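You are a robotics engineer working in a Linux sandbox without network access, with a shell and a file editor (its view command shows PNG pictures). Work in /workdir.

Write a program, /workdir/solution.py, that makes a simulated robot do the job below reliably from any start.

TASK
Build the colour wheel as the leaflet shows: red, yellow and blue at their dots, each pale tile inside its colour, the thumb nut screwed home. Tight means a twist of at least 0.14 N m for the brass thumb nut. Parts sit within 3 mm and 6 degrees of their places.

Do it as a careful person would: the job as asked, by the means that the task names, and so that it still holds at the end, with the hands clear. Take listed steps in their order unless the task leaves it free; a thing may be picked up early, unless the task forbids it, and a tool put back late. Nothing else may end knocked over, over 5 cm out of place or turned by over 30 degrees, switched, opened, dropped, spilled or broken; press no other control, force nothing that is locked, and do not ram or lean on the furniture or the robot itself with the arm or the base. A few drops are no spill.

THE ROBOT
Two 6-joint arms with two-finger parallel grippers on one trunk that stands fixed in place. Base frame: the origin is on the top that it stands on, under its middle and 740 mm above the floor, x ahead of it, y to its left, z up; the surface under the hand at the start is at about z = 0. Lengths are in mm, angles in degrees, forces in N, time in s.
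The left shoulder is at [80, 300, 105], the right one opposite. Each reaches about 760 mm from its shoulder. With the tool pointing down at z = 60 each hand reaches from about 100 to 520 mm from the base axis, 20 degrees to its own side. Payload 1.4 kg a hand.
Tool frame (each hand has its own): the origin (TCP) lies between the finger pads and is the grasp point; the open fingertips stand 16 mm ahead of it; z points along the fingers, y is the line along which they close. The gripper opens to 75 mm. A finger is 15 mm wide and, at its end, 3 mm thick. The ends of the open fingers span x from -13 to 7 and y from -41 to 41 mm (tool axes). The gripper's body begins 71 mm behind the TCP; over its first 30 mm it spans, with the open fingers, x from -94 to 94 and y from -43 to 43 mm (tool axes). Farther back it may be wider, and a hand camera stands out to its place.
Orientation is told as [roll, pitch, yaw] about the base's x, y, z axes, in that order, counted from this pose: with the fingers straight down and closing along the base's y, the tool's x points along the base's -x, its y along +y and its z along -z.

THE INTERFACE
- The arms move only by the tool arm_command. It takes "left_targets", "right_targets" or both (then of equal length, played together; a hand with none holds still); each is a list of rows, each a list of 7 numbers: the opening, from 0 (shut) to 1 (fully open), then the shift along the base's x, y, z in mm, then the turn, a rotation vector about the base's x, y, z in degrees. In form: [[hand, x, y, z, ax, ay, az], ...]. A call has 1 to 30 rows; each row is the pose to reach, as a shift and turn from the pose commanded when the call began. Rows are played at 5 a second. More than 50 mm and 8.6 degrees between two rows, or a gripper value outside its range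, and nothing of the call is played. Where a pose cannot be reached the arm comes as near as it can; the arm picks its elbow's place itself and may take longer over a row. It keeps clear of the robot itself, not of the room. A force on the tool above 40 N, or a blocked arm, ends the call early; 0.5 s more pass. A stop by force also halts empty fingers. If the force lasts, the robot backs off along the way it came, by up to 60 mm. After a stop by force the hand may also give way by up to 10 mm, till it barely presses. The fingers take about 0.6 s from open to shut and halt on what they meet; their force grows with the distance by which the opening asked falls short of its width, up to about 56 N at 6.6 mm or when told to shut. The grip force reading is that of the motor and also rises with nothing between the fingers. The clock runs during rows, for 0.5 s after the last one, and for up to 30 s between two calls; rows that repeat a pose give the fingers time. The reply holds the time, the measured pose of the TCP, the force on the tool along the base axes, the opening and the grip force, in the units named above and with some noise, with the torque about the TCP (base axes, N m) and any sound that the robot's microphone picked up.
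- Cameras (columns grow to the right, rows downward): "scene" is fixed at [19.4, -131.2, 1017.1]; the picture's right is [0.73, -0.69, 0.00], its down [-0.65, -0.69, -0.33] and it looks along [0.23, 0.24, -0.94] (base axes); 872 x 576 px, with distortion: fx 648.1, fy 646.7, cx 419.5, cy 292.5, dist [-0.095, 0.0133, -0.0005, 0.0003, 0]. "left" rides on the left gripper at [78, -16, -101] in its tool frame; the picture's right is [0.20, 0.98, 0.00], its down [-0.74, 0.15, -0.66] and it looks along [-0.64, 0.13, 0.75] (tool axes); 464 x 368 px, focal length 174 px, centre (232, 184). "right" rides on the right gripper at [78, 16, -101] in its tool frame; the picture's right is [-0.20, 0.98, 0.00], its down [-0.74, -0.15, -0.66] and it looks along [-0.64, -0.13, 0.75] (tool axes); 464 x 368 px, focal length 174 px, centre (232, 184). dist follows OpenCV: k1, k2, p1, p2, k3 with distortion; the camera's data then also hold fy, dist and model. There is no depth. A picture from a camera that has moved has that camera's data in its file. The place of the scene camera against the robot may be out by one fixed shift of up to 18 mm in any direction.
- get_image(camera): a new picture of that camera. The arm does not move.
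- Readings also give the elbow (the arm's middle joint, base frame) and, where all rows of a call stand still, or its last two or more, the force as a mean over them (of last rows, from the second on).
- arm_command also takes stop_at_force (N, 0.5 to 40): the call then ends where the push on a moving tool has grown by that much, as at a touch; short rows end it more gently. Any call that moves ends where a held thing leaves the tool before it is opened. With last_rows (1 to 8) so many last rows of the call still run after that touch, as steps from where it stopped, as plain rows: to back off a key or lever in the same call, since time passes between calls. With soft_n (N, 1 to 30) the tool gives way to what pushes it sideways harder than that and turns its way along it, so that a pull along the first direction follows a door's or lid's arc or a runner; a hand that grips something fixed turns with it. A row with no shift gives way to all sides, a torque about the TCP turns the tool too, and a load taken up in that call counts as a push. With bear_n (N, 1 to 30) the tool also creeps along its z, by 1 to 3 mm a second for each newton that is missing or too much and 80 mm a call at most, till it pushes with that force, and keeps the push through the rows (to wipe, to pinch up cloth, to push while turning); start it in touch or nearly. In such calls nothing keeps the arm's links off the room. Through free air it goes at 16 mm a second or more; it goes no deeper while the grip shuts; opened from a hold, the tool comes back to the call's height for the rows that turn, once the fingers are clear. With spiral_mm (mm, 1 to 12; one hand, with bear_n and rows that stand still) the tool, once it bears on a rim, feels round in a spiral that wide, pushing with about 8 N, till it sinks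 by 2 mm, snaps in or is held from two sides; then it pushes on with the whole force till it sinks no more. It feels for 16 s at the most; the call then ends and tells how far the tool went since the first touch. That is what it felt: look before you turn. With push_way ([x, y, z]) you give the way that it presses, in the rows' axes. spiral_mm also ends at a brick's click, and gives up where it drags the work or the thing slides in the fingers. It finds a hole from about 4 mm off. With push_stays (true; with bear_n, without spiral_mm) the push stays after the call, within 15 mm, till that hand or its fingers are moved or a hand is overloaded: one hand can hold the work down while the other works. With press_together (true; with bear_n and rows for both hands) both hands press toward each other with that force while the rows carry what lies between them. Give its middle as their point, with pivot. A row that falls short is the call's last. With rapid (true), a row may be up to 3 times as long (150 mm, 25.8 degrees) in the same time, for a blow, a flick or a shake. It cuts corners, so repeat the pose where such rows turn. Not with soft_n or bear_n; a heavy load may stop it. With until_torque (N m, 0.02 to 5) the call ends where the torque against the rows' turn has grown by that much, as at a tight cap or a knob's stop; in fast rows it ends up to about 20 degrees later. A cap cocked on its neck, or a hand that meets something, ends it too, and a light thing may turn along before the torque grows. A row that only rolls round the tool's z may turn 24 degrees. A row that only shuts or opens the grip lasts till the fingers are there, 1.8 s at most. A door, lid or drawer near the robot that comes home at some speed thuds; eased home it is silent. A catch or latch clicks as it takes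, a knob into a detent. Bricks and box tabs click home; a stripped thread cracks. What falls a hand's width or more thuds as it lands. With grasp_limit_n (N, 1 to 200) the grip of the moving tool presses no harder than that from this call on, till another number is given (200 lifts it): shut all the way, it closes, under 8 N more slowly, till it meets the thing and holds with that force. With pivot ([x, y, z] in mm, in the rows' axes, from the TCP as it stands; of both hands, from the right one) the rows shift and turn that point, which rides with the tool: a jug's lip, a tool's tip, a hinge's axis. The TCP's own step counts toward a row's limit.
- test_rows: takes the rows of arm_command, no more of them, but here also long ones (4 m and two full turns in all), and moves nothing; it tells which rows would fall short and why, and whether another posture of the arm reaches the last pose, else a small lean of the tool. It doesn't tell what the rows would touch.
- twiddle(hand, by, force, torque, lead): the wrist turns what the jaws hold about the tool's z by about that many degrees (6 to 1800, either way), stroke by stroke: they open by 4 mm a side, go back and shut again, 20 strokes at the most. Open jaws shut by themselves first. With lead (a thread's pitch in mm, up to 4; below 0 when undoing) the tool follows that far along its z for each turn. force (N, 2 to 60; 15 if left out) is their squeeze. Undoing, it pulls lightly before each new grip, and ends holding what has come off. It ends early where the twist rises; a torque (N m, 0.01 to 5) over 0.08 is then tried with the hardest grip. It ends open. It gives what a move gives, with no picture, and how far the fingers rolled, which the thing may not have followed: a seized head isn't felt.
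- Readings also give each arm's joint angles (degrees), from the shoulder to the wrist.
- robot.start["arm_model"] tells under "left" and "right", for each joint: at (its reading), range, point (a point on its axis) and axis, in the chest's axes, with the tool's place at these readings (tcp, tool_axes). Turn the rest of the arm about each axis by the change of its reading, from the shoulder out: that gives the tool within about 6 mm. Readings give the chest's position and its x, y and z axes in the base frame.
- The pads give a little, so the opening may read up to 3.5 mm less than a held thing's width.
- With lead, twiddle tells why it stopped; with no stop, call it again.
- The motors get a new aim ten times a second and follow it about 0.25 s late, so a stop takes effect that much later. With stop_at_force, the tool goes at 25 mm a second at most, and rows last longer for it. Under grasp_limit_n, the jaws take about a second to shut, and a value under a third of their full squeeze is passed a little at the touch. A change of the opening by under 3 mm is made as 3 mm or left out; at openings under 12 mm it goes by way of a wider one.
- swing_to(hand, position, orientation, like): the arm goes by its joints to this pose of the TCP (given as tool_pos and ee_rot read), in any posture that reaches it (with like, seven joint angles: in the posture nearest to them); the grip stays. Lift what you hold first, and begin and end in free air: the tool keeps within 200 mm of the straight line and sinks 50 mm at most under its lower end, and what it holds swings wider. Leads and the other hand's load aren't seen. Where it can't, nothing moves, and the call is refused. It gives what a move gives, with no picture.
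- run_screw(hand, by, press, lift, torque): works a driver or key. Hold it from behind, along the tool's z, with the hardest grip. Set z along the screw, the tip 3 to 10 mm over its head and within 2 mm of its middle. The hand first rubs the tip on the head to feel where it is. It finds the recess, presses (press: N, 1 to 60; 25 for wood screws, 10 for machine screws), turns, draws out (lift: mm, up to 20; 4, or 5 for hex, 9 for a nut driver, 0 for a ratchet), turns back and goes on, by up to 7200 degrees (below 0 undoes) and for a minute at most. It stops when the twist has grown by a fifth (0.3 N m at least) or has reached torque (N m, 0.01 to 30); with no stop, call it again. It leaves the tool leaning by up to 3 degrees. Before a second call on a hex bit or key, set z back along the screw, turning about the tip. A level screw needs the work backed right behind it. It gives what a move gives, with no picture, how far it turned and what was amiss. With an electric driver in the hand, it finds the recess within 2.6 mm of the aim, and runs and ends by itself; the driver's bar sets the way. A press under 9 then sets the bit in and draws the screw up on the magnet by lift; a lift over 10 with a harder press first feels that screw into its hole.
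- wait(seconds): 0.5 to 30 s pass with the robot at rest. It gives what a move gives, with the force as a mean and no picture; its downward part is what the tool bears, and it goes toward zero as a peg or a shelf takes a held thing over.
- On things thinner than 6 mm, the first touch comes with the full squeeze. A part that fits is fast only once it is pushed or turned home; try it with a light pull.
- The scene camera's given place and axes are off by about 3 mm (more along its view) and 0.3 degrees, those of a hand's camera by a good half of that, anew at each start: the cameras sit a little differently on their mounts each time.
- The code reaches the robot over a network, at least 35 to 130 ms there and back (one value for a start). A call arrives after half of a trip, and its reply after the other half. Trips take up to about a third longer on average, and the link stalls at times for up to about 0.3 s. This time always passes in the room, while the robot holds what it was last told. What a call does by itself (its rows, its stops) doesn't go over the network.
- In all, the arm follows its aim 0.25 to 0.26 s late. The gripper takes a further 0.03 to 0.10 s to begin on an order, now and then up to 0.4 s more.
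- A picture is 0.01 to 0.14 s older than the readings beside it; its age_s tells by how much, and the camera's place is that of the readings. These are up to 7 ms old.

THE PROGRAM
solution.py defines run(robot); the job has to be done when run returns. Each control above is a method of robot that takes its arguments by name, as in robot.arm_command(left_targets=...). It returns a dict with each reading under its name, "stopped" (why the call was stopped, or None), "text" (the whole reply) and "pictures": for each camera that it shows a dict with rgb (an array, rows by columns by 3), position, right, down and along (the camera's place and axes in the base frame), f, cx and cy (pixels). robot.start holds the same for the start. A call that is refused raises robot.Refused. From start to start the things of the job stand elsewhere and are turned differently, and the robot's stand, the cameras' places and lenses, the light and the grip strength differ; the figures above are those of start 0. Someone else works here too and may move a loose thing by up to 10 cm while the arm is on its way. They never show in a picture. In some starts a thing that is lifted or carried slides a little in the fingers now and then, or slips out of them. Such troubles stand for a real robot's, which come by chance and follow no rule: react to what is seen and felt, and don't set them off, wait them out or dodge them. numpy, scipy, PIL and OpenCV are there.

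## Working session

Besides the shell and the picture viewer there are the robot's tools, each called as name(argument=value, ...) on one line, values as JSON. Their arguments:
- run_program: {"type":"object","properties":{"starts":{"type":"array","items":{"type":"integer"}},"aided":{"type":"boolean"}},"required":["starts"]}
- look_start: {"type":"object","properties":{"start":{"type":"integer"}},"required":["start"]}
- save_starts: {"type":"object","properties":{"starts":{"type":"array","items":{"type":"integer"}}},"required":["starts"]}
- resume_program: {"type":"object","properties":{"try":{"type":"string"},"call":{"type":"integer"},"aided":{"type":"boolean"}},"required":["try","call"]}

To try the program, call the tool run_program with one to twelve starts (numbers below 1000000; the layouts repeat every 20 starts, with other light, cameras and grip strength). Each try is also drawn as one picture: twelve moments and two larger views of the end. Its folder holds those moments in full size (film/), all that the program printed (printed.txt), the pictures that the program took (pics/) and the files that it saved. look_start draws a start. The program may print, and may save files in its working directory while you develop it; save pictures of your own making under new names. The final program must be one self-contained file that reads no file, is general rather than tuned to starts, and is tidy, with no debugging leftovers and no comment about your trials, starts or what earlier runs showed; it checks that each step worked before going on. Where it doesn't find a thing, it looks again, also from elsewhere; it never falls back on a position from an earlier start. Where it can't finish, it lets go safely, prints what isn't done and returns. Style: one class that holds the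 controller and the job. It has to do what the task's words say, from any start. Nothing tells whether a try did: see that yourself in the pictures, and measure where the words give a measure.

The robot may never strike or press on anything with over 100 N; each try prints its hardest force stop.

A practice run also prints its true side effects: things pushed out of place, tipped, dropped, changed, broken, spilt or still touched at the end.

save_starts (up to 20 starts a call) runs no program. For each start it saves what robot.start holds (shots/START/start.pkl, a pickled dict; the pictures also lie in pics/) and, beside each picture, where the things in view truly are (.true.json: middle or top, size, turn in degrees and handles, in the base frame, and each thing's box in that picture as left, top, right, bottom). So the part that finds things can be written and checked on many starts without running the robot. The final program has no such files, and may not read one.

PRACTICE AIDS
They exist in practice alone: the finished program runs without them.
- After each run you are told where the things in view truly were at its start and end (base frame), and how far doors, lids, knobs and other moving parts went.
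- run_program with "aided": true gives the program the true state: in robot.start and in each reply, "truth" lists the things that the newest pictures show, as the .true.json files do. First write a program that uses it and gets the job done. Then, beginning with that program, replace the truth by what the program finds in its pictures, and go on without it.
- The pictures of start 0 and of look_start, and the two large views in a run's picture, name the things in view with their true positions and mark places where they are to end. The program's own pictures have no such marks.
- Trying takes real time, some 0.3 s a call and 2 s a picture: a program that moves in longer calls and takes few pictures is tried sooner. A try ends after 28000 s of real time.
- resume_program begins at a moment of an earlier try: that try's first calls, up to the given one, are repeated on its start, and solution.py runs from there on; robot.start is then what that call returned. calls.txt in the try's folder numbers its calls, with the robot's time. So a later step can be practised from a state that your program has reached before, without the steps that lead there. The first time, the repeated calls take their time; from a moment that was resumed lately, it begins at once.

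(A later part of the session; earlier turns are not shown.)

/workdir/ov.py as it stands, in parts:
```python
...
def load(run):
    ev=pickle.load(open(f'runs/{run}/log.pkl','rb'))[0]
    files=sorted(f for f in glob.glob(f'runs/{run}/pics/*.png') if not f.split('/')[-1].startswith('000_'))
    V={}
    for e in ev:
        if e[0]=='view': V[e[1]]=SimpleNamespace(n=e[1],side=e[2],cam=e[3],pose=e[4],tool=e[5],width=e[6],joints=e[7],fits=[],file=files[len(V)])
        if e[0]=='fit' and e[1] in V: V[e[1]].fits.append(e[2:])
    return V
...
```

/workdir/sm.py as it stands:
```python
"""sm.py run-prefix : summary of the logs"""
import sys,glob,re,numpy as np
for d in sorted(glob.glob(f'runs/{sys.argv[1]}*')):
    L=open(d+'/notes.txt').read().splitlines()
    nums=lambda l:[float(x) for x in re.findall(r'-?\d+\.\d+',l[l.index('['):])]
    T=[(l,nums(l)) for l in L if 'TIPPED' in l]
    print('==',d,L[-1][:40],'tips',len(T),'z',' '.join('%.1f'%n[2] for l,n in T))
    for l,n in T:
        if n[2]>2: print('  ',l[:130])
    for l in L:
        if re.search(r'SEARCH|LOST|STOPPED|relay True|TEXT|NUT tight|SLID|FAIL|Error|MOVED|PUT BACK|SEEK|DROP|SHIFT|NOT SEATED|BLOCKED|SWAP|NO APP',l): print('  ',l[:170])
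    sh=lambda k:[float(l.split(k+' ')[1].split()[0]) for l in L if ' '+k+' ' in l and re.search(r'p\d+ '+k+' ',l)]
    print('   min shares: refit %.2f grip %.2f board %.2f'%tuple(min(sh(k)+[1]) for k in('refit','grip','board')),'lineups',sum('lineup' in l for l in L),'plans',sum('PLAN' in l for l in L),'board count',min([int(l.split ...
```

View /workdir/tmp/a.png

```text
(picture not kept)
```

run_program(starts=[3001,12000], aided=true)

```text
start 3001: the program ran to its end; ended at 1114 s after 514 calls; force stops 0; side effects: none; picture: runs/019_start3001/film.png
truly, at the start (base frame, mm): colour wheel board middle [339.0, -5.0, 34.0], turned -91.0 degrees; large red tile middle [333.0, -225.0, 18.0], turned -77.0 degrees; large orange tile middle [442.0, 314.0, 18.0], turned -111.0 degrees; large yellow tile middle [264.0, 343.0, 18.0], turned 71.0 degrees; large green tile middle [235.0, -233.0, 18.0], turned -91.0 degrees; large blue tile middle [349.0, 325.0, 18.0], turned -85.0 degrees; large purple tile middle [433.0, -216.0, 18.0], turned 101.0 degrees; small pale red tile middle [238.0, 226.0, 18.0], turned -69.0 degrees; small pale orange tile middle [312.0, -321.0, 18.0], turned 10.0 degrees; small pale yellow tile middle [382.0, -313.0, 18.0], turned -165.0 degrees; small pale green tile middle [370.0, 208.0, 18.0], turned -119.0 degrees; small pale blue tile middle [242.0, -328.0, 18.0], turned -15.0 degrees; small pale purple tile middle [305.0, 214.0, 18.0], turned 61.0 degrees; wooden spacer middle [437.0, 192.0, 16.0], turned -99.0 degrees; black pointer middle [303.0, -380.0, 11.0], turned -85.0 degrees; brass thumb nut middle [447.0, -346.0, 11.0], turned 95.0 degrees
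truly, at the end (base frame, mm): colour wheel board middle [338.0, -7.0, 34.0], turned -92.0 degrees; large red tile middle [413.0, -9.0, 25.0], turned -92.0 degrees; large orange tile middle [374.0, -72.0, 25.0], turned -152.0 degrees; large yellow tile middle [300.0, -70.0, 25.0], turned 148.0 degrees; large green tile middle [264.0, -5.0, 25.0], turned 88.0 degrees; large blue tile middle [303.0, 59.0, 25.0], turned 28.0 degrees; large purple tile middle [377.0, 57.0, 25.0], turned -32.0 degrees; small pale red tile middle [375.0, -7.0, 25.0], turned -92.0 degrees; small pale orange tile middle [356.0, -39.0, 25.0], turned -151.0 degrees; small pale yellow tile middle [319.0, -38.0, 25.0], turned 148.0 degrees; small pale green tile middle [302.0, -6.0, 25.0], turned 89.0 degrees; small pale blue tile middle [321.0, 26.0, 25.0], turned 28.0 degrees; small pale purple tile middle [358.0, 25.0, 25.0], turned -32.0 degrees; wooden spacer middle [339.0, -6.0, 31.0], turned -104.0 degrees; black pointer middle [338.0, -7.0, 50.0], turned -152.0 degrees; brass thumb nut middle [338.0, -7.0, 65.0], turned -55.0 degrees
The colour wheel is built and its nut is tight.
time 1114.2 placed 15

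start 12000: the program ran to its end; ended at 1367 s after 569 calls; force stops 0; side effects: none; picture: runs/019_start12000/film.png
truly, at the start (base frame, mm): colour wheel board middle [374.0, 117.0, 34.0], turned -89.0 degrees; large red tile middle [356.0, -140.0, 18.0], turned -86.0 degrees; large orange tile middle [454.0, 431.0, 18.0], turned -102.0 degrees; large yellow tile middle [273.0, 431.0, 18.0], turned 80.0 degrees; large green tile middle [258.0, -132.0, 18.0], turned -100.0 degrees; large blue tile middle [360.0, 427.0, 18.0], turned -76.0 degrees; large purple tile middle [456.0, -149.0, 18.0], turned 92.0 degrees; small pale red tile middle [266.0, 311.0, 18.0], turned -60.0 degrees; small pale orange tile middle [319.0, -233.0, 18.0], turned 1.0 degrees; small pale yellow tile middle [389.0, -236.0, 18.0], turned -174.0 degrees; small pale green tile middle [399.0, 314.0, 18.0], turned -110.0 degrees; small pale blue tile middle [249.0, -227.0, 18.0], turned -24.0 degrees; small pale purple tile middle [334.0, 310.0, 18.0], turned 70.0 degrees; wooden spacer middle [468.0, 310.0, 16.0], turned -90.0 degrees; black pointer middle [300.0, -288.0, 11.0], turned -94.0 degrees; brass thumb nut middle [448.0, -279.0, 11.0], turned 86.0 degrees
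truly, at the end (base frame, mm): colour wheel board middle [373.0, 118.0, 34.0], turned -89.0 degrees; large red tile middle [448.0, 119.0, 25.0], turned -90.0 degrees; large orange tile middle [411.0, 54.0, 25.0], turned -149.0 degrees; large yellow tile middle [337.0, 53.0, 25.0], turned 151.0 degrees; large green tile middle [299.0, 117.0, 25.0], turned 91.0 degrees; large blue tile middle [336.0, 182.0, 25.0], turned 31.0 degrees; large purple tile middle [410.0, 183.0, 25.0], turned -29.0 degrees; small pale red tile middle [410.0, 119.0, 25.0], turned -90.0 degrees; small pale orange tile middle [393.0, 86.0, 25.0], turned -149.0 degrees; small pale yellow tile middle [356.0, 85.0, 25.0], turned 151.0 degrees; small pale green tile middle [336.0, 117.0, 25.0], turned 90.0 degrees; small pale blue tile middle [354.0, 150.0, 25.0], turned 31.0 degrees; small pale purple tile middle [391.0, 150.0, 25.0], turned -29.0 degrees; wooden spacer middle [373.0, 118.0, 31.0], turned 30.0 degrees; black pointer middle [374.0, 118.0, 50.0], turned -149.0 degrees; brass thumb nut middle [373.0, 118.0, 65.0], turned 172.0 degrees
The colour wheel is built and its nut is tight.
time 1366.8 placed 15
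```

```bash
cd /workdir && cp tmp/final_018.py solution.py && python3 sm.py 019 | cut -c1-200; cat runs/018_start3001/printed.txt; python3 - <<'EOF'
import cv2,glob,json,numpy as np
f=sorted(x for x in glob.glob('/workdir/runs/018_start3001/pics/*.png') if '/000_' not in x)
print(len(f))
for k,part in enumerate((f[20:80],f[80:140])):
    ims=[]
    for x in part:
        im=cv2.resize(cv2.imread(x)[30:270,82:382],None,fx=2/3,fy=2/3,interpolation=cv2.INTER_AREA); j=json.load(open(x[:-4]+'.json'))
        cv2.putText(im,x.split('/')[-1][:5]+' %d %d %d'%tuple(j['position']),(3,14),0,.45,(0,0,255),1); ims.append(im)
    ims+=[ims[0]*0]*(-len(ims)%10)
    cv2.imwrite(f'/workdir/tmp/s{k}.png',np.vstack([np.hstack(ims[k:k+10]) for k in range(0,len(ims),10)]))
EOF
```

```text
== runs/019_start12000 1366.8 c569 p154 END real 1600.16 tips 12 z -1.1 -0.0 0.4 -0.8 -1.2 -0.4 -1.1 -0.3 0.1 -1.8 -0.2 -0.3
    110.5 c47 p20 SEARCH large purple tile
    252.8 c100 p39 PLAN large red tile right cost 3.83 yaw 120.00 lean 0.00 relay True [200.00 0.00]
    337.4 c135 p48 PLAN large purple tile right cost 3.82 yaw 105.00 lean 0.00 relay True [200.00 0.00]
    512.4 c208 p70 PLAN pale blue tile right cost 3.90 yaw -15.00 lean 0.00 relay True [210.00 0.00]
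    592.9 c243 p80 PLAN pale yellow tile right cost 3.79 yaw 15.00 lean 0.00 relay True [210.00 0.00]
    786.6 c329 p108 PLAN pale orange tile right cost 3.78 yaw -15.00 lean 0.00 relay True [210.00 0.00]
    919.4 c383 p123 PLAN pointer right cost 4.43 yaw 180.00 lean 0.00 relay True [190.00 -10.00]
   1002.7 c418 p132 PLAN thumb nut right cost 3.94 yaw -90.00 lean 0.00 relay True [210.00 0.00]
   1360.0 c565 p153 NUT tight True [0.15 0.18 0.12 0.29 0.39] 0.11
   min shares: refit 0.63 grip 0.50 board 0.83 lineups 33 plans 22 board count 111
== runs/019_start3001 1114.2 c514 p133 END real 1332.39 tips 12 z -0.7 0.6 -0.7 0.3 0.4 0.4 0.6 -0.7 -0.4 -0.6 0.1 -1.2
   1077.8 c493 p131 NUT tight False [-0.03 -0.03 0.05 0.03 0.02] 0.06
   1103.0 c509 p132 NUT tight True [0.16 0.19 0.25 0.20 0.44] 0.06
   min shares: refit 0.73 grip 0.65 board 0.90 lineups 39 plans 15 board count 124
The colour wheel is built and its nut is tight.
135
```

View /workdir/tmp/s0.png

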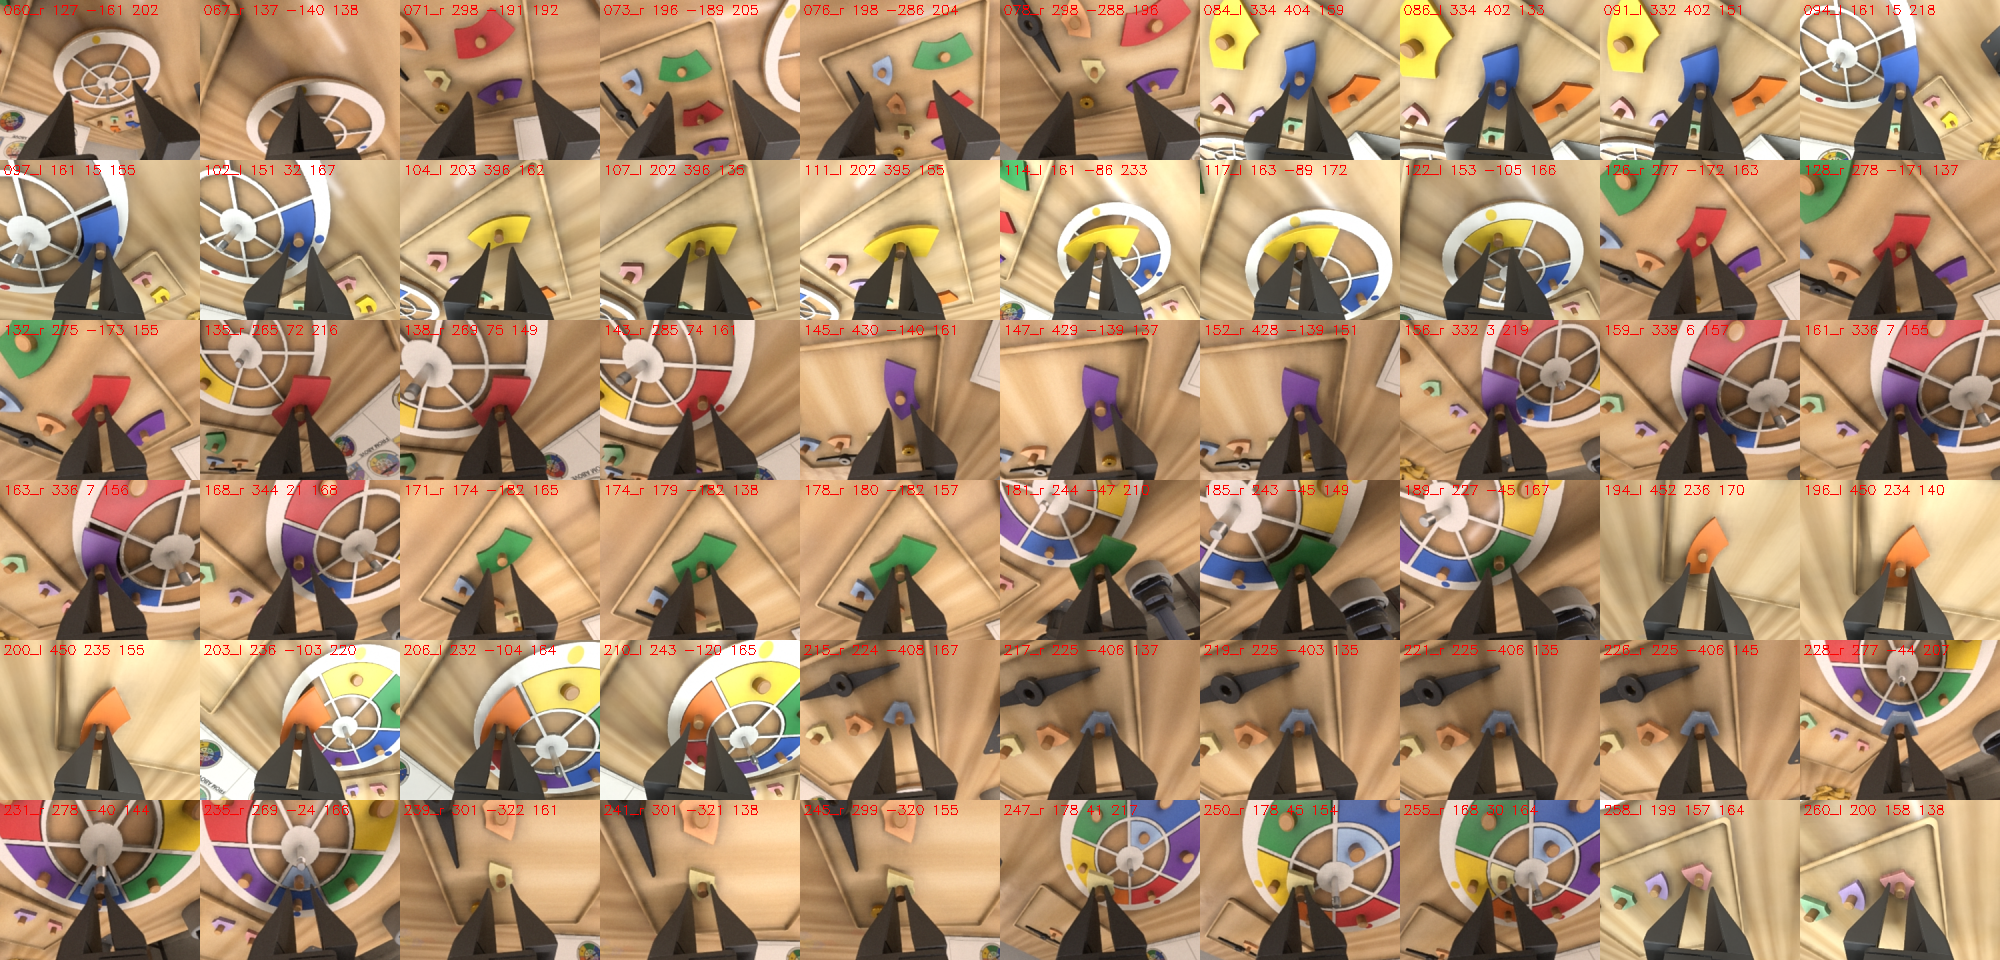

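View /workdir/tmp/s1.png

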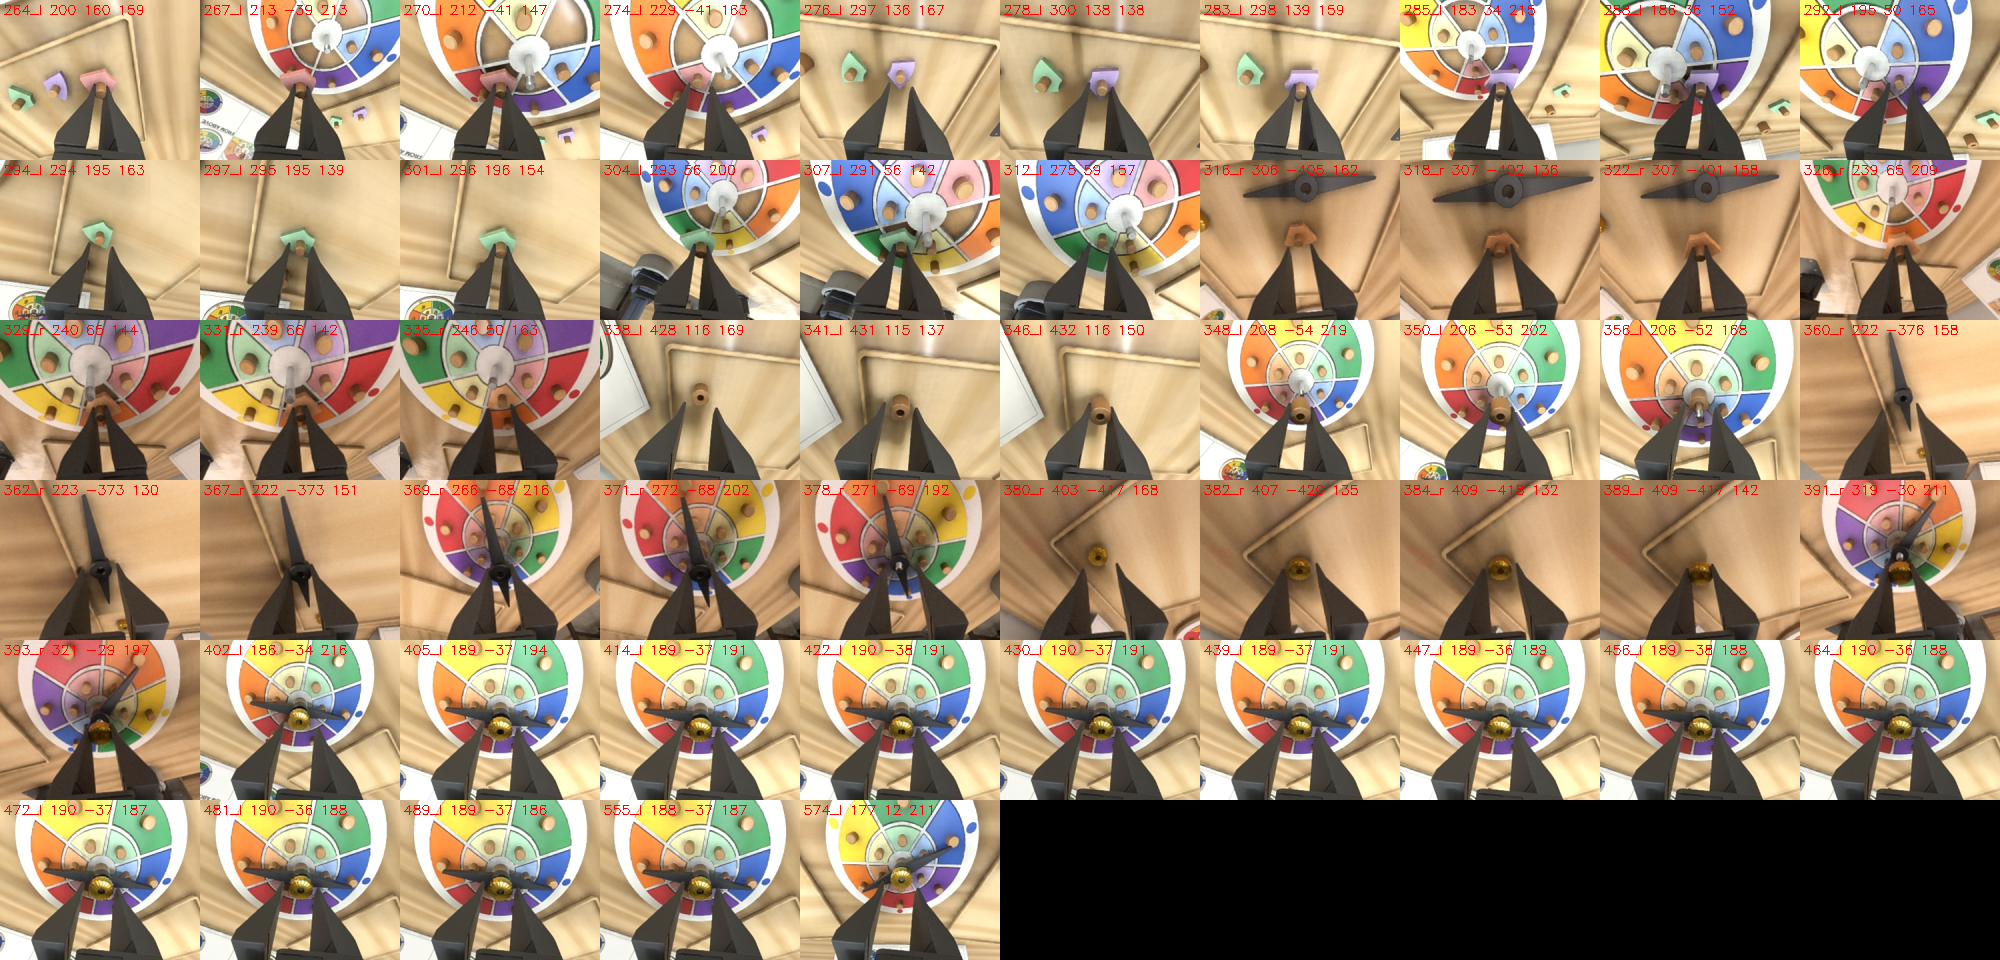

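```bash
cd /workdir && ls && cmp solution.py tmp/final_018.py && wc -l solution.py && ls -d runs/* 2>/dev/null | tail -30; find . -maxdepth 2 -name "018_start3001" 
```

```text
build.py
bundle.py
cd.py
cd2.py
cd3.py
cd4.py
col.py
dev.py
exp_body.py
exp_in.py
exp_lib.py
exp_nut.py
fitb.py
fitk.py
fk2.py
fr.py
geo.py
geo2.py
geo3.py
geo4.py
gr.py
ih.py
kin.py
lag.py
ov.py
pics
runs
shots
sm.py
solution.py
sp.py
src
src_v1
src_v2
src_v3
src_v4
start0
stiff.py
tmp
tp.py
tplan.py
tv.py
1348 solution.py
runs/015_start69
runs/015_start72
runs/015_start77
runs/016_start67
runs/017_start100
runs/017_start104
runs/017_start107
runs/017_start110
runs/017_start111
runs/017_start112
runs/017_start113
runs/017_start114
runs/017_start115
runs/017_start116
runs/017_start118
runs/017_start119
runs/018_start10015
runs/018_start1007
runs/018_start11004
runs/018_start12000
runs/018_start2017
runs/018_start3001
runs/018_start4002
runs/018_start5003
runs/018_start6005
runs/018_start7006
runs/018_start8008
runs/018_start9009
runs/019_start12000
runs/019_start3001
./runs/018_start3001
```

```bash
cd /workdir && cat solution.py | sed -n 1,420p
```

```text
"""Build the colour wheel: twelve tiles, then spacer, pointer and thumb nut, in the leaflet's order.

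The arms' readings are degrees off and their joints stick, so each arm is first calibrated against
the board's white lattice. Parts are found by fitting their edges in the hand cameras' pictures, and
a held part is lined up with its place in one and the same picture. Lengths in mm, angles in radians
unless a name or call says otherwise; a pose is a 4 x 4 matrix.
"""
from contextlib import suppress
from itertools import product
from types import SimpleNamespace

import cv2
import numpy as np
from scipy.optimize import least_squares, linear_sum_assignment
from scipy.spatial.transform import Rotation

DEG = np.pi / 180
DOWN = np.diag([-1.0, 1.0, -1.0, 1.0])      # the tool with its fingers straight down
JOINTS = [0, 1, 3, 4, 5, 6]                 # the readings that belong to real joints
DITHER = np.array([0.7, 1.2, -1.2, 0.9, 0.7, 0.9]) * DEG    # just beyond each joint's friction
STIFFNESS = np.array([80, 80, 80, 10, 10, 10]) * 1000.0     # of the joints, in N mm per radian
TIP = 16.0                                  # fingertips ahead of the TCP
OPEN = 75.0                                 # the widest opening
FINGER = np.array([[5, 0, 16], [-6, 0, 16], [5, 3, 16], [-6, 3, 16], [10, 0, -58], [10, 23, -58],
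                   [-62, 0, -58], [-62, 23, -58], [10, 0, -72], [10, 24, -72]], float)
BODY = np.array([[-94, -43, -71], [-94, 43, -71], [94, -35, -85], [94, 35, -85]], float)    # the hand's corners

TRAY_Z, POCKET_Z, LATTICE_Z, POST_Z = 4.0, 11.5, 19.5, 69.5
BOARD_RADIUS, DOT_RADIUS = 116.0, 107.0
FLAT, ASKEW = (1.5, 0.7, 0.7), (4, 8, 8)    # play in height and tilt (degrees) of a part that was laid or fell
# The colours in the leaflet's order: the pockets' direction from the red dot (degrees), and the hue
# and saturation of the large and of the pale tile.
COLOURS = {"blue": (120, (223, 0.62), (217, 0.28)), "yellow": (240, (49, 0.74), (52, 0.29)),
           "red": (0, (0, 0.65), (0, 0.28)), "purple": (60, (268, 0.51), (270, 0.22)),
           "green": (180, (133, 0.51), (121, 0.2)), "orange": (300, (23, 0.74), (27, 0.48))}
POINTER_YAW = 300 * DEG                     # the pointer lies on the line from blue to orange
HOVER = 6.0                                 # how far above the post a part is lined up
PITCH, TIGHT = 1.25, 0.14                   # the nut's thread, and its least twist in N m
# How a tile goes into its pocket. Each stage: outward and upward of its seat (mm), inner edge down
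# and twist (degrees), push inward and downward (N), rows. The first is where it is lined up.
TIPPING = [(3.5, 17.0, 10, 0.0, 0.0, 0.0, 0),
           (3.5, 6.5, 10, 0.0, 0.0, 0.6, 5),
           (-0.7, 6.5, 10, 0.0, 2.0, 0.5, 8),
           (-0.7, 4.0, 7, 1.5, 2.0, 1.0, 3),
           (-0.7, 2.0, 4, -1.5, 2.0, 1.5, 4),
           (0.0, 0.0, 0, 0.0, 0.0, 2.5, 4)]


# ---------------------------------------------------------------------------------------- geometry

def pose_of(shift=(0, 0, 0), turn=(0, 0, 0)):
    """The pose with this translation and rotation vector."""
    pose = np.eye(4)
    pose[:3, :3] = cv2.Rodrigues(np.array(turn, float))[0]
    pose[:3, 3] = shift
    return pose


def level_pose(x, y, z, yaw):
    """A pose without tilt."""
    return pose_of((x, y, z), (0, 0, yaw))


def inverse(pose):
    result = np.eye(4)
    result[:3, :3] = pose[:3, :3].T
    result[:3, 3] = -pose[:3, :3].T @ pose[:3, 3]
    return result


def turn_of(pose):
    """The rotation vector of a pose."""
    return Rotation.from_matrix(pose[:3, :3]).as_rotvec()


def offset_of(pose):
    """Translation and rotation vector as six numbers."""
    return np.r_[pose[:3, 3], turn_of(pose)]


def yaw_of(pose):
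    return np.arctan2(pose[1, 0] - pose[0, 1], pose[0, 0] + pose[1, 1])


def levelled(pose, z=None):
    """The pose without its tilt, perhaps at another height."""
    return level_pose(pose[0, 3], pose[1, 3], pose[2, 3] if z is None else z, yaw_of(pose))


def moved(pose, shift=(0, 0, 0), turn=(0, 0, 0)):
    """The pose turned about its own origin and shifted, both in base axes."""
    result = pose_of(turn=turn) @ pose
    result[:3, 3] = pose[:3, 3] + shift
    return result


def at_height(pose, z):
    return moved(pose, (0, 0, z - pose[2, 3]))


def carry(pose, points):
    """Points given in the frame of a pose, in the frame that the pose is given in."""
    return points @ pose[:3, :3].T + pose[:3, 3]


def gap(a, b):
    """Horizontal distance between two poses."""
    return np.hypot(*(a[:2, 3] - b[:2, 3]))


def wrap(angle, period=2 * np.pi):
    """The angle brought to within half a period of zero."""
    return (angle + period / 2) % period - period / 2


def axes_pose(axes, position):
    """The pose with these nearly orthonormal axes and this position."""
    u, _, v = np.linalg.svd(np.array(axes, float).T)
    pose = np.eye(4)
    pose[:3, :3] = u @ v
    pose[:3, 3] = position
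    return pose


def read_tool(reply, side):
    """A tool's pose as its arm reads it."""
    turn = Rotation.from_euler("xyz", reply[side + "_ee_rot"], degrees=True).as_rotvec()
    return pose_of(reply[side + "_tool_pos"], turn) @ DOWN


def read_camera(picture):
    """A hand camera's pose as its arm reads it."""
    return axes_pose([picture["right"], picture["down"], picture["along"]], picture["position"])


# ------------------------------------------------------------------------------- shapes of the parts

def fan(first, last, count):
    """Unit vectors at evenly spaced angles."""
    angles = np.linspace(first, last, count)
    return np.c_[np.cos(angles), np.sin(angles)]


def circle(count):
    return fan(0, 2 * np.pi * (1 - 1 / count), count)


def raised(points, z):
    """Points of a plane at this height."""
    return np.c_[points, np.full(len(points), float(z))]


def along(normals):
    """Directions of an outline with these outward normals."""
    return raised(np.c_[-normals[:, 1], normals[:, 0]], 0)


def sector_outline(inner, outer, inset, spacing):
    """Points and outward normals of a sixth of a ring, centred on the x axis."""
    points, normals = [], []
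    for radius, sign in ((outer, 1), (inner, -1)):
        half = np.pi / 6 - np.arcsin((inset + 1.8) / radius)
        rays = fan(-half, half, int(2 * half * radius / spacing) + 2)
        points.append(rays * radius)
        normals.append(rays * sign)
    for sign in (1, -1):
        ray, normal = np.array([0.75 ** 0.5, sign * 0.5]), np.array([-0.5, sign * 0.75 ** 0.5])
        radii = np.linspace(inner + 1.8, outer - 1.8, int((outer - inner) / spacing))
        points.append(radii[:, None] * ray - inset * normal)
        normals.append(np.tile(normal, (len(radii), 1)))
    return np.vstack(points), np.vstack(normals)


def blade_outline():
    """Points and outward normals of the pointer's two blades."""
    x = np.linspace(16, 70, 16)
    points = np.c_[x, 9.5 - x / 9]
    normals = np.tile(np.array([1, 9]) / np.hypot(1, 9), (len(x), 1))
    flips = [(1, 1), (1, -1), (-1, 1), (-1, -1)]
    return np.vstack([points * f for f in flips]), np.vstack([normals * f for f in flips])


def make_shape(radius, foot, top, hole, grip_z, period, outline=None, plate=None, seat_radius=0.0, least=0.62):
    """An upright cylinder (knob, hub or body) and perhaps a flat plate; the origin is under the cylinder.

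    The shape repeats after a turn by the period (0 if it's round); at least that share of its edges must be seen.
    """
    points, normals = outline or (circle(24) * radius, circle(24))
    points = points - (seat_radius, 0)
    return SimpleNamespace(radius=radius, foot=foot, top=top, hole=hole, grip_z=grip_z, period=period,
                           points=points, normals=normals, plate=plate, seat_radius=seat_radius, least=least,
                           face=plate[1] if plate else top, span=np.linalg.norm(points, axis=1).max() + 2)


LARGE = make_shape(6.5, 10, 27, 0, 26.0, 2 * np.pi, sector_outline(58.7, 97.3, 2.7, 2.6), (0, 10), 78.0)
SMALL = make_shape(6.5, 10, 27, 0, 26.0, 2 * np.pi, sector_outline(22.7, 53.3, 2.7, 1.8), (0, 10), 38.0)
SPACER = make_shape(11.9, 1, 24, 4.4, 25.0, 0)
POINTER = make_shape(13.0, 0, 14, 4.4, 19.0, np.pi, blade_outline(), (1.5, 8.4))
NUT = make_shape(13.3, 3, 14, 4.2, 19.0, 0, least=0.5)


def part_edges(shape, eye):
    """Points and directions of the edges that show from an eye given in the part's frame."""
    points, directions = [], []

    def add(xy, normals, z, shown):
        points.append(raised(xy[shown], z))
        directions.append(along(normals[shown]))

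    def facing(xy, normals, slant=0.22):
        return ((eye[:2] - xy) * normals).sum(1) > slant * eye[2]

    if shape.plate:
        xy, normals = shape.points, shape.normals
        wall = facing(xy, normals, 0)       # of a wall seen at a grazing angle only the foot shows clearly
        for z, shown in ((shape.plate[1], ~wall | facing(xy, normals)), (shape.plate[0], wall)):
            sight = (eye[:2] - xy) * (shape.top - z) / (eye[2] - z)
            nearest = np.clip(-(xy * sight).sum(1) / ((sight ** 2).sum(1) + 1e-9), 0, 1)
            clear = np.linalg.norm(xy + nearest[:, None] * sight, axis=1) > shape.radius + 2
            add(xy, normals, z, shown & clear)
    rays = circle(int(shape.radius * 3))
    add(rays * shape.radius, rays, shape.top, slice(None))
    if shape.hole:
        add(circle(16) * shape.hole, circle(16), shape.top, slice(None))
    if shape is not POINTER:
        add(rays * shape.radius, rays, shape.foot, facing(rays * shape.radius, rays))
        if np.hypot(*eye[:2]) > 0.3 * eye[2]:
            heights = np.arange(shape.foot + 2, shape.top - 1, 2.5)
            flank = np.arccos(min(1, shape.radius / np.hypot(*eye[:2])))
            for angle in np.arctan2(eye[1], eye[0]) + np.array([flank, -flank]):
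                points.append(np.c_[np.tile(fan(angle, angle, 1) * shape.radius, (len(heights), 1)), heights])
                directions.append(np.tile([0, 0, 1.0], (len(heights), 1)))
    return np.vstack(points), np.vstack(directions)


def board_edges():
    """Edges of the white lattice and its dots, at z = 0, each running with the white on its left."""
    points, normals = [circle(200) * BOARD_RADIUS], [circle(200)]
    for angle in range(0, 360, 60):
        turn = level_pose(0, 0, 0, angle * DEG)[:2, :2].T
        for inner, outer in ((58, 98), (22, 54)):
            xy, out = sector_outline(inner, outer, 2, 3.5)
            points.append(xy @ turn)
            normals.append(-out @ turn)
        if angle % 120 == 0:
            points.append((circle(14) * 6.5 + (DOT_RADIUS, 0)) @ turn)
            normals.append(-circle(14) @ turn)
    return raised(np.vstack(points), 0), along(np.vstack(normals))


BOARD_EDGES = board_edges()


# ------------------------------------------------------------------------------------------ pictures

def project(view, points):
    """Pixels of points given in the base frame; points behind the camera land outside the picture."""
    local = (points - view.pose[:3, 3]) @ view.pose[:3, :3]
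    pixels = view.f * local[..., :2] / np.maximum(local[..., 2:], 1) + view.centre
    return np.where(local[..., 2:] > 1, np.clip(pixels, -4000, 4000), -4000.0)


def sample(image, pixels, outside=0):
    """An image's values at these pixels."""
    pixels = np.atleast_2d(pixels).astype(np.float32)
    grid = pixels.reshape(len(pixels), -1, 2)
    values = cv2.remap(image, grid, None, cv2.INTER_LINEAR, borderMode=cv2.BORDER_CONSTANT,
                       borderValue=(outside,) * 4)
    return values.reshape(pixels.shape[:-1] + image.shape[2:])


def cover(mask, pixels, margin):
    """Mark the convex hull of these pixels, and a margin round it."""
    hull = cv2.convexHull(np.round(pixels).astype(np.int32))
    cv2.fillConvexPoly(mask, hull, 1)
    cv2.polylines(mask, [hull], True, 1, 2 * margin + 1)


def top_view(view, centre, half, z, scale):
    """The picture laid onto a level plane (rows along x, columns along y), where it's valid, and the grid."""
    steps = np.arange(-half, half, 1 / scale)
    x, y = np.meshgrid(centre[0] + steps, centre[1] + steps, indexing="ij")
    grid = np.stack([x, y, np.full_like(x, z)], -1)
    pixels = project(view, grid)
    return sample(view.image, pixels), sample(view.hidden, pixels, 1) == 0, grid


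def peaks(score, count, radius, least):
    """Indices of the highest local maxima."""
    tops = (score == cv2.dilate(score, np.ones((2 * radius + 1,) * 2))) & (score > least)
    places = np.argwhere(tops)
    return [tuple(p) for p in places[np.argsort(-score[tops])[:count]]]


def seek_edges(view, points, directions, reach, white):
    """Look across the model's edges for those in the picture: the points in sight, their normals and offsets."""
    pixels = project(view, points)
    usable = sample(view.hidden, pixels, 1) == 0
    points, pixels = points[usable], pixels[usable]
    if len(points) == 0:
        return points, pixels, np.zeros(0)
    run = project(view, points + 0.3 * directions[usable]) - pixels
    run /= np.linalg.norm(run, axis=1, keepdims=True) + 1e-9
    normals = np.c_[-run[:, 1], run[:, 0]]
    steps = np.arange(-np.ceil(2 * reach) - 2, np.ceil(2 * reach) + 3) / 2
    line = pixels[:, None] + normals[:, None] * steps[:, None]
    profile = sum(sample(view.image, line + side * run[:, None]) for side in (-1, 0, 1)) / 3
    if white:
        slope = profile[:, :-2].min(2) - profile[:, 2:].min(2)
    else:
        slope = np.linalg.norm(profile[:, :-2] - profile[:, 2:], axis=2)
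    slope *= sample(view.hidden, line[:, 1:-1], 1) == 0
    before, middle, after, steps = slope[:, :-2], slope[:, 1:-1], slope[:, 2:], steps[2:-2]
    strength = np.where((middle >= before) & (middle >= after) & (middle > 5), middle, 0)
    worth = np.sqrt(strength) if white else np.minimum(strength, 30)
    best = np.argmax(worth * np.exp(-0.5 * (steps / reach) ** 2), axis=1)
    a, b, c, found = (values[np.arange(len(best)), best] for values in (before, middle, after, strength))
    offsets = steps[best] + 0.25 * (a - c) / np.minimum(a - 2 * b + c, -1e-6)
    return points, normals, np.where(found > 0, offsets, np.nan)


def fit_edges(view, shape, pose, sigma, reaches=(4, 2.5, 1.5, 1.5), prior=None, axes=None):
    """Refine the pose of a part (or of the board, without a shape) until its edges lie on the picture's.

    sigma is the spread (mm, degrees) round the prior, in the axes of another pose; both are the given pose
    unless named. The result tells how many edge points were in sight and which share of them matched.
    """
    from_prior = inverse(pose if prior is None else prior)
    scaled = np.kron(np.eye(2), np.eye(3) if axes is None else (from_prior @ axes)[:3, :3]) / sigma
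    scaled[:, 3:] /= DEG
    firmness = scaled @ scaled.T
    share, count = 0.0, 0
    for reach in reaches:
        local, directions = part_edges(shape, carry(inverse(pose), view.pose[:3, 3])) if shape else BOARD_EDGES
        points, normals, offsets = seek_edges(view, carry(pose, local), directions @ pose[:3, :3].T, reach, not shape)
        count, found = len(points), np.isfinite(offsets)
        if found.sum() < 8:
            return SimpleNamespace(pose=pose, share=0.0, count=count)
        points, normals, offsets = points[found], normals[found], offsets[found]
        seen = carry(inverse(view.pose), points)
        pull = np.c_[normals, -(normals * seen[:, :2]).sum(1) / seen[:, 2]] * view.f / seen[:, 2:]
        pull = pull @ view.pose[:3, :3].T @ pose[:3, :3]
        jacobian = np.c_[pull, np.cross(carry(inverse(pose), points), pull)]
        so_far, step = offset_of(from_prior @ pose), np.zeros(6)
        for width in reach * np.array([1, 0.6, 0.4, 0.3, 0.3]):
            weights = 1 / (1 + ((offsets - jacobian @ step) / width) ** 2) / (0.4 * reach) ** 2
            information = jacobian.T @ (jacobian * weights[:, None]) + firmness
            step = np.linalg.solve(information, jacobian.T @ (weights * offsets) - firmness @ so_far)
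        pose = pose @ pose_of(step[:3], step[3:])
        share = (abs(offsets - jacobian @ step) < 0.7).sum() / count
    return SimpleNamespace(pose=pose, share=share, count=count)


def share_of(fit):
    return fit.share


def colour_of(view, shape, pose):
    """Hue (degrees), saturation, brightness and doubt of each colour that a part's upper face may have.

    There are several where a channel is overexposed, since that may be brighter than it shows.
    """
    if shape.plate:
        xy = shape.points - shape.normals * (1.0 if shape is POINTER else 3.0)
    else:
        xy = shape.normals * (shape.radius + shape.hole) / 2
    pixels = project(view, carry(pose, raised(xy, shape.face)))
    shown = sample(view.hidden, pixels, 1) == 0
    rgb = np.median(sample(view.image, pixels[shown]), axis=0) if shown.any() else np.zeros(3)
    gains = np.array(list(product(*[(1, 1.08, 1.16, 1.24) if level > 248 else (1,) for level in rgb])))
    colours = cv2.cvtColor((rgb * gains / view.white / 255).astype(np.float32)[None], cv2.COLOR_RGB2HSV)[0]
    return np.c_[colours, (((gains - 1) / 0.2) ** 2).sum(1)]


def spot_parts(view, shape, centre, floor, play):
    """Things of this shape that lie near the centre, with so much play in their height and tilt."""
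    scale = 0.7
    image, valid, grid = top_view(view, centre, 140 + shape.span, floor + shape.face, scale)
    dx, dy = (cv2.Sobel(image, cv2.CV_32F, *order) / 8 for order in ((0, 1), (1, 0)))
    weight = cv2.erode(valid.astype(np.uint8), np.ones((3, 3))) / ((dx ** 2 + dy ** 2).sum(2) + 40)
    fields = [cv2.GaussianBlur((field.sum(2) * weight).astype(np.float32), (0, 0), 0.9)
              for field in (dx ** 2 - dy ** 2, 2 * dx * dy)]
    points, normals = shape.points, shape.normals
    if shape.hole:
        points, normals = np.vstack([points, circle(8) * shape.hole]), np.vstack([normals, circle(8)])
    middle = int(shape.span * scale) + 1
    yaws = np.arange(0, shape.period - 1e-6, 3.5 / shape.span) if shape.period else [0.0]
    best, best_yaw = np.zeros(valid.shape, np.float32), np.zeros(valid.shape)
    for yaw in yaws:
        turn = level_pose(0, 0, 0, yaw)[:2, :2].T
        cells = tuple(np.round(points @ turn * scale).astype(int).T + middle)
        doubled = 2 * (np.arctan2(normals[:, 1], normals[:, 0]) + yaw)
        score = 0
        for field, wave in zip(fields, (np.cos, np.sin)):
            kernel = np.zeros((2 * middle + 1,) * 2, np.float32)
            np.add.at(kernel, cells, wave(doubled) / len(points))
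            score = score + cv2.filter2D(field, -1, kernel, borderType=cv2.BORDER_CONSTANT)
        best_yaw[score > best] = yaw
        best = np.maximum(best, score)
    fits = []
    for cell in peaks(best, 12, 2, 0.2):
        away = np.r_[grid[cell][:2] - view.pose[:2, 3], 0] / (view.pose[2, 3] - floor)
        for slide in (0, 5):
            start = level_pose(*(np.r_[grid[cell][:2], floor] + slide * away), best_yaw[cell])
            fits.append(fit_edges(view, shape, start, (20, 20, *play, 20), (3, 2, 1.5)))
    found = []
    for fit in sorted(fits, key=lambda fit: -fit.share):
        if fit.share > 0.45 and fit.count > 30 and all(gap(fit.pose, other.pose) > 18 for other in found):
            whole = len(part_edges(shape, carry(inverse(fit.pose), view.pose[:3, 3]))[0])
            fit.shape, fit.worth = shape, fit.share * np.sqrt(min(1, fit.count / whole))
            fit.colours = [colour_of(view, shape, fit.pose)]
            found.append(fit)
    return found


def turn_to_dots(view, pose):
    """The board's pose turned in sixths till its x axis points at the red dot, and how clear that is."""
    rays = raised(circle(6) * DOT_RADIUS, 0)
    pixels = project(view, carry(pose, rays))
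    beside = project(view, carry(pose @ level_pose(0, 0, 0, 8 * DEG), rays))
```

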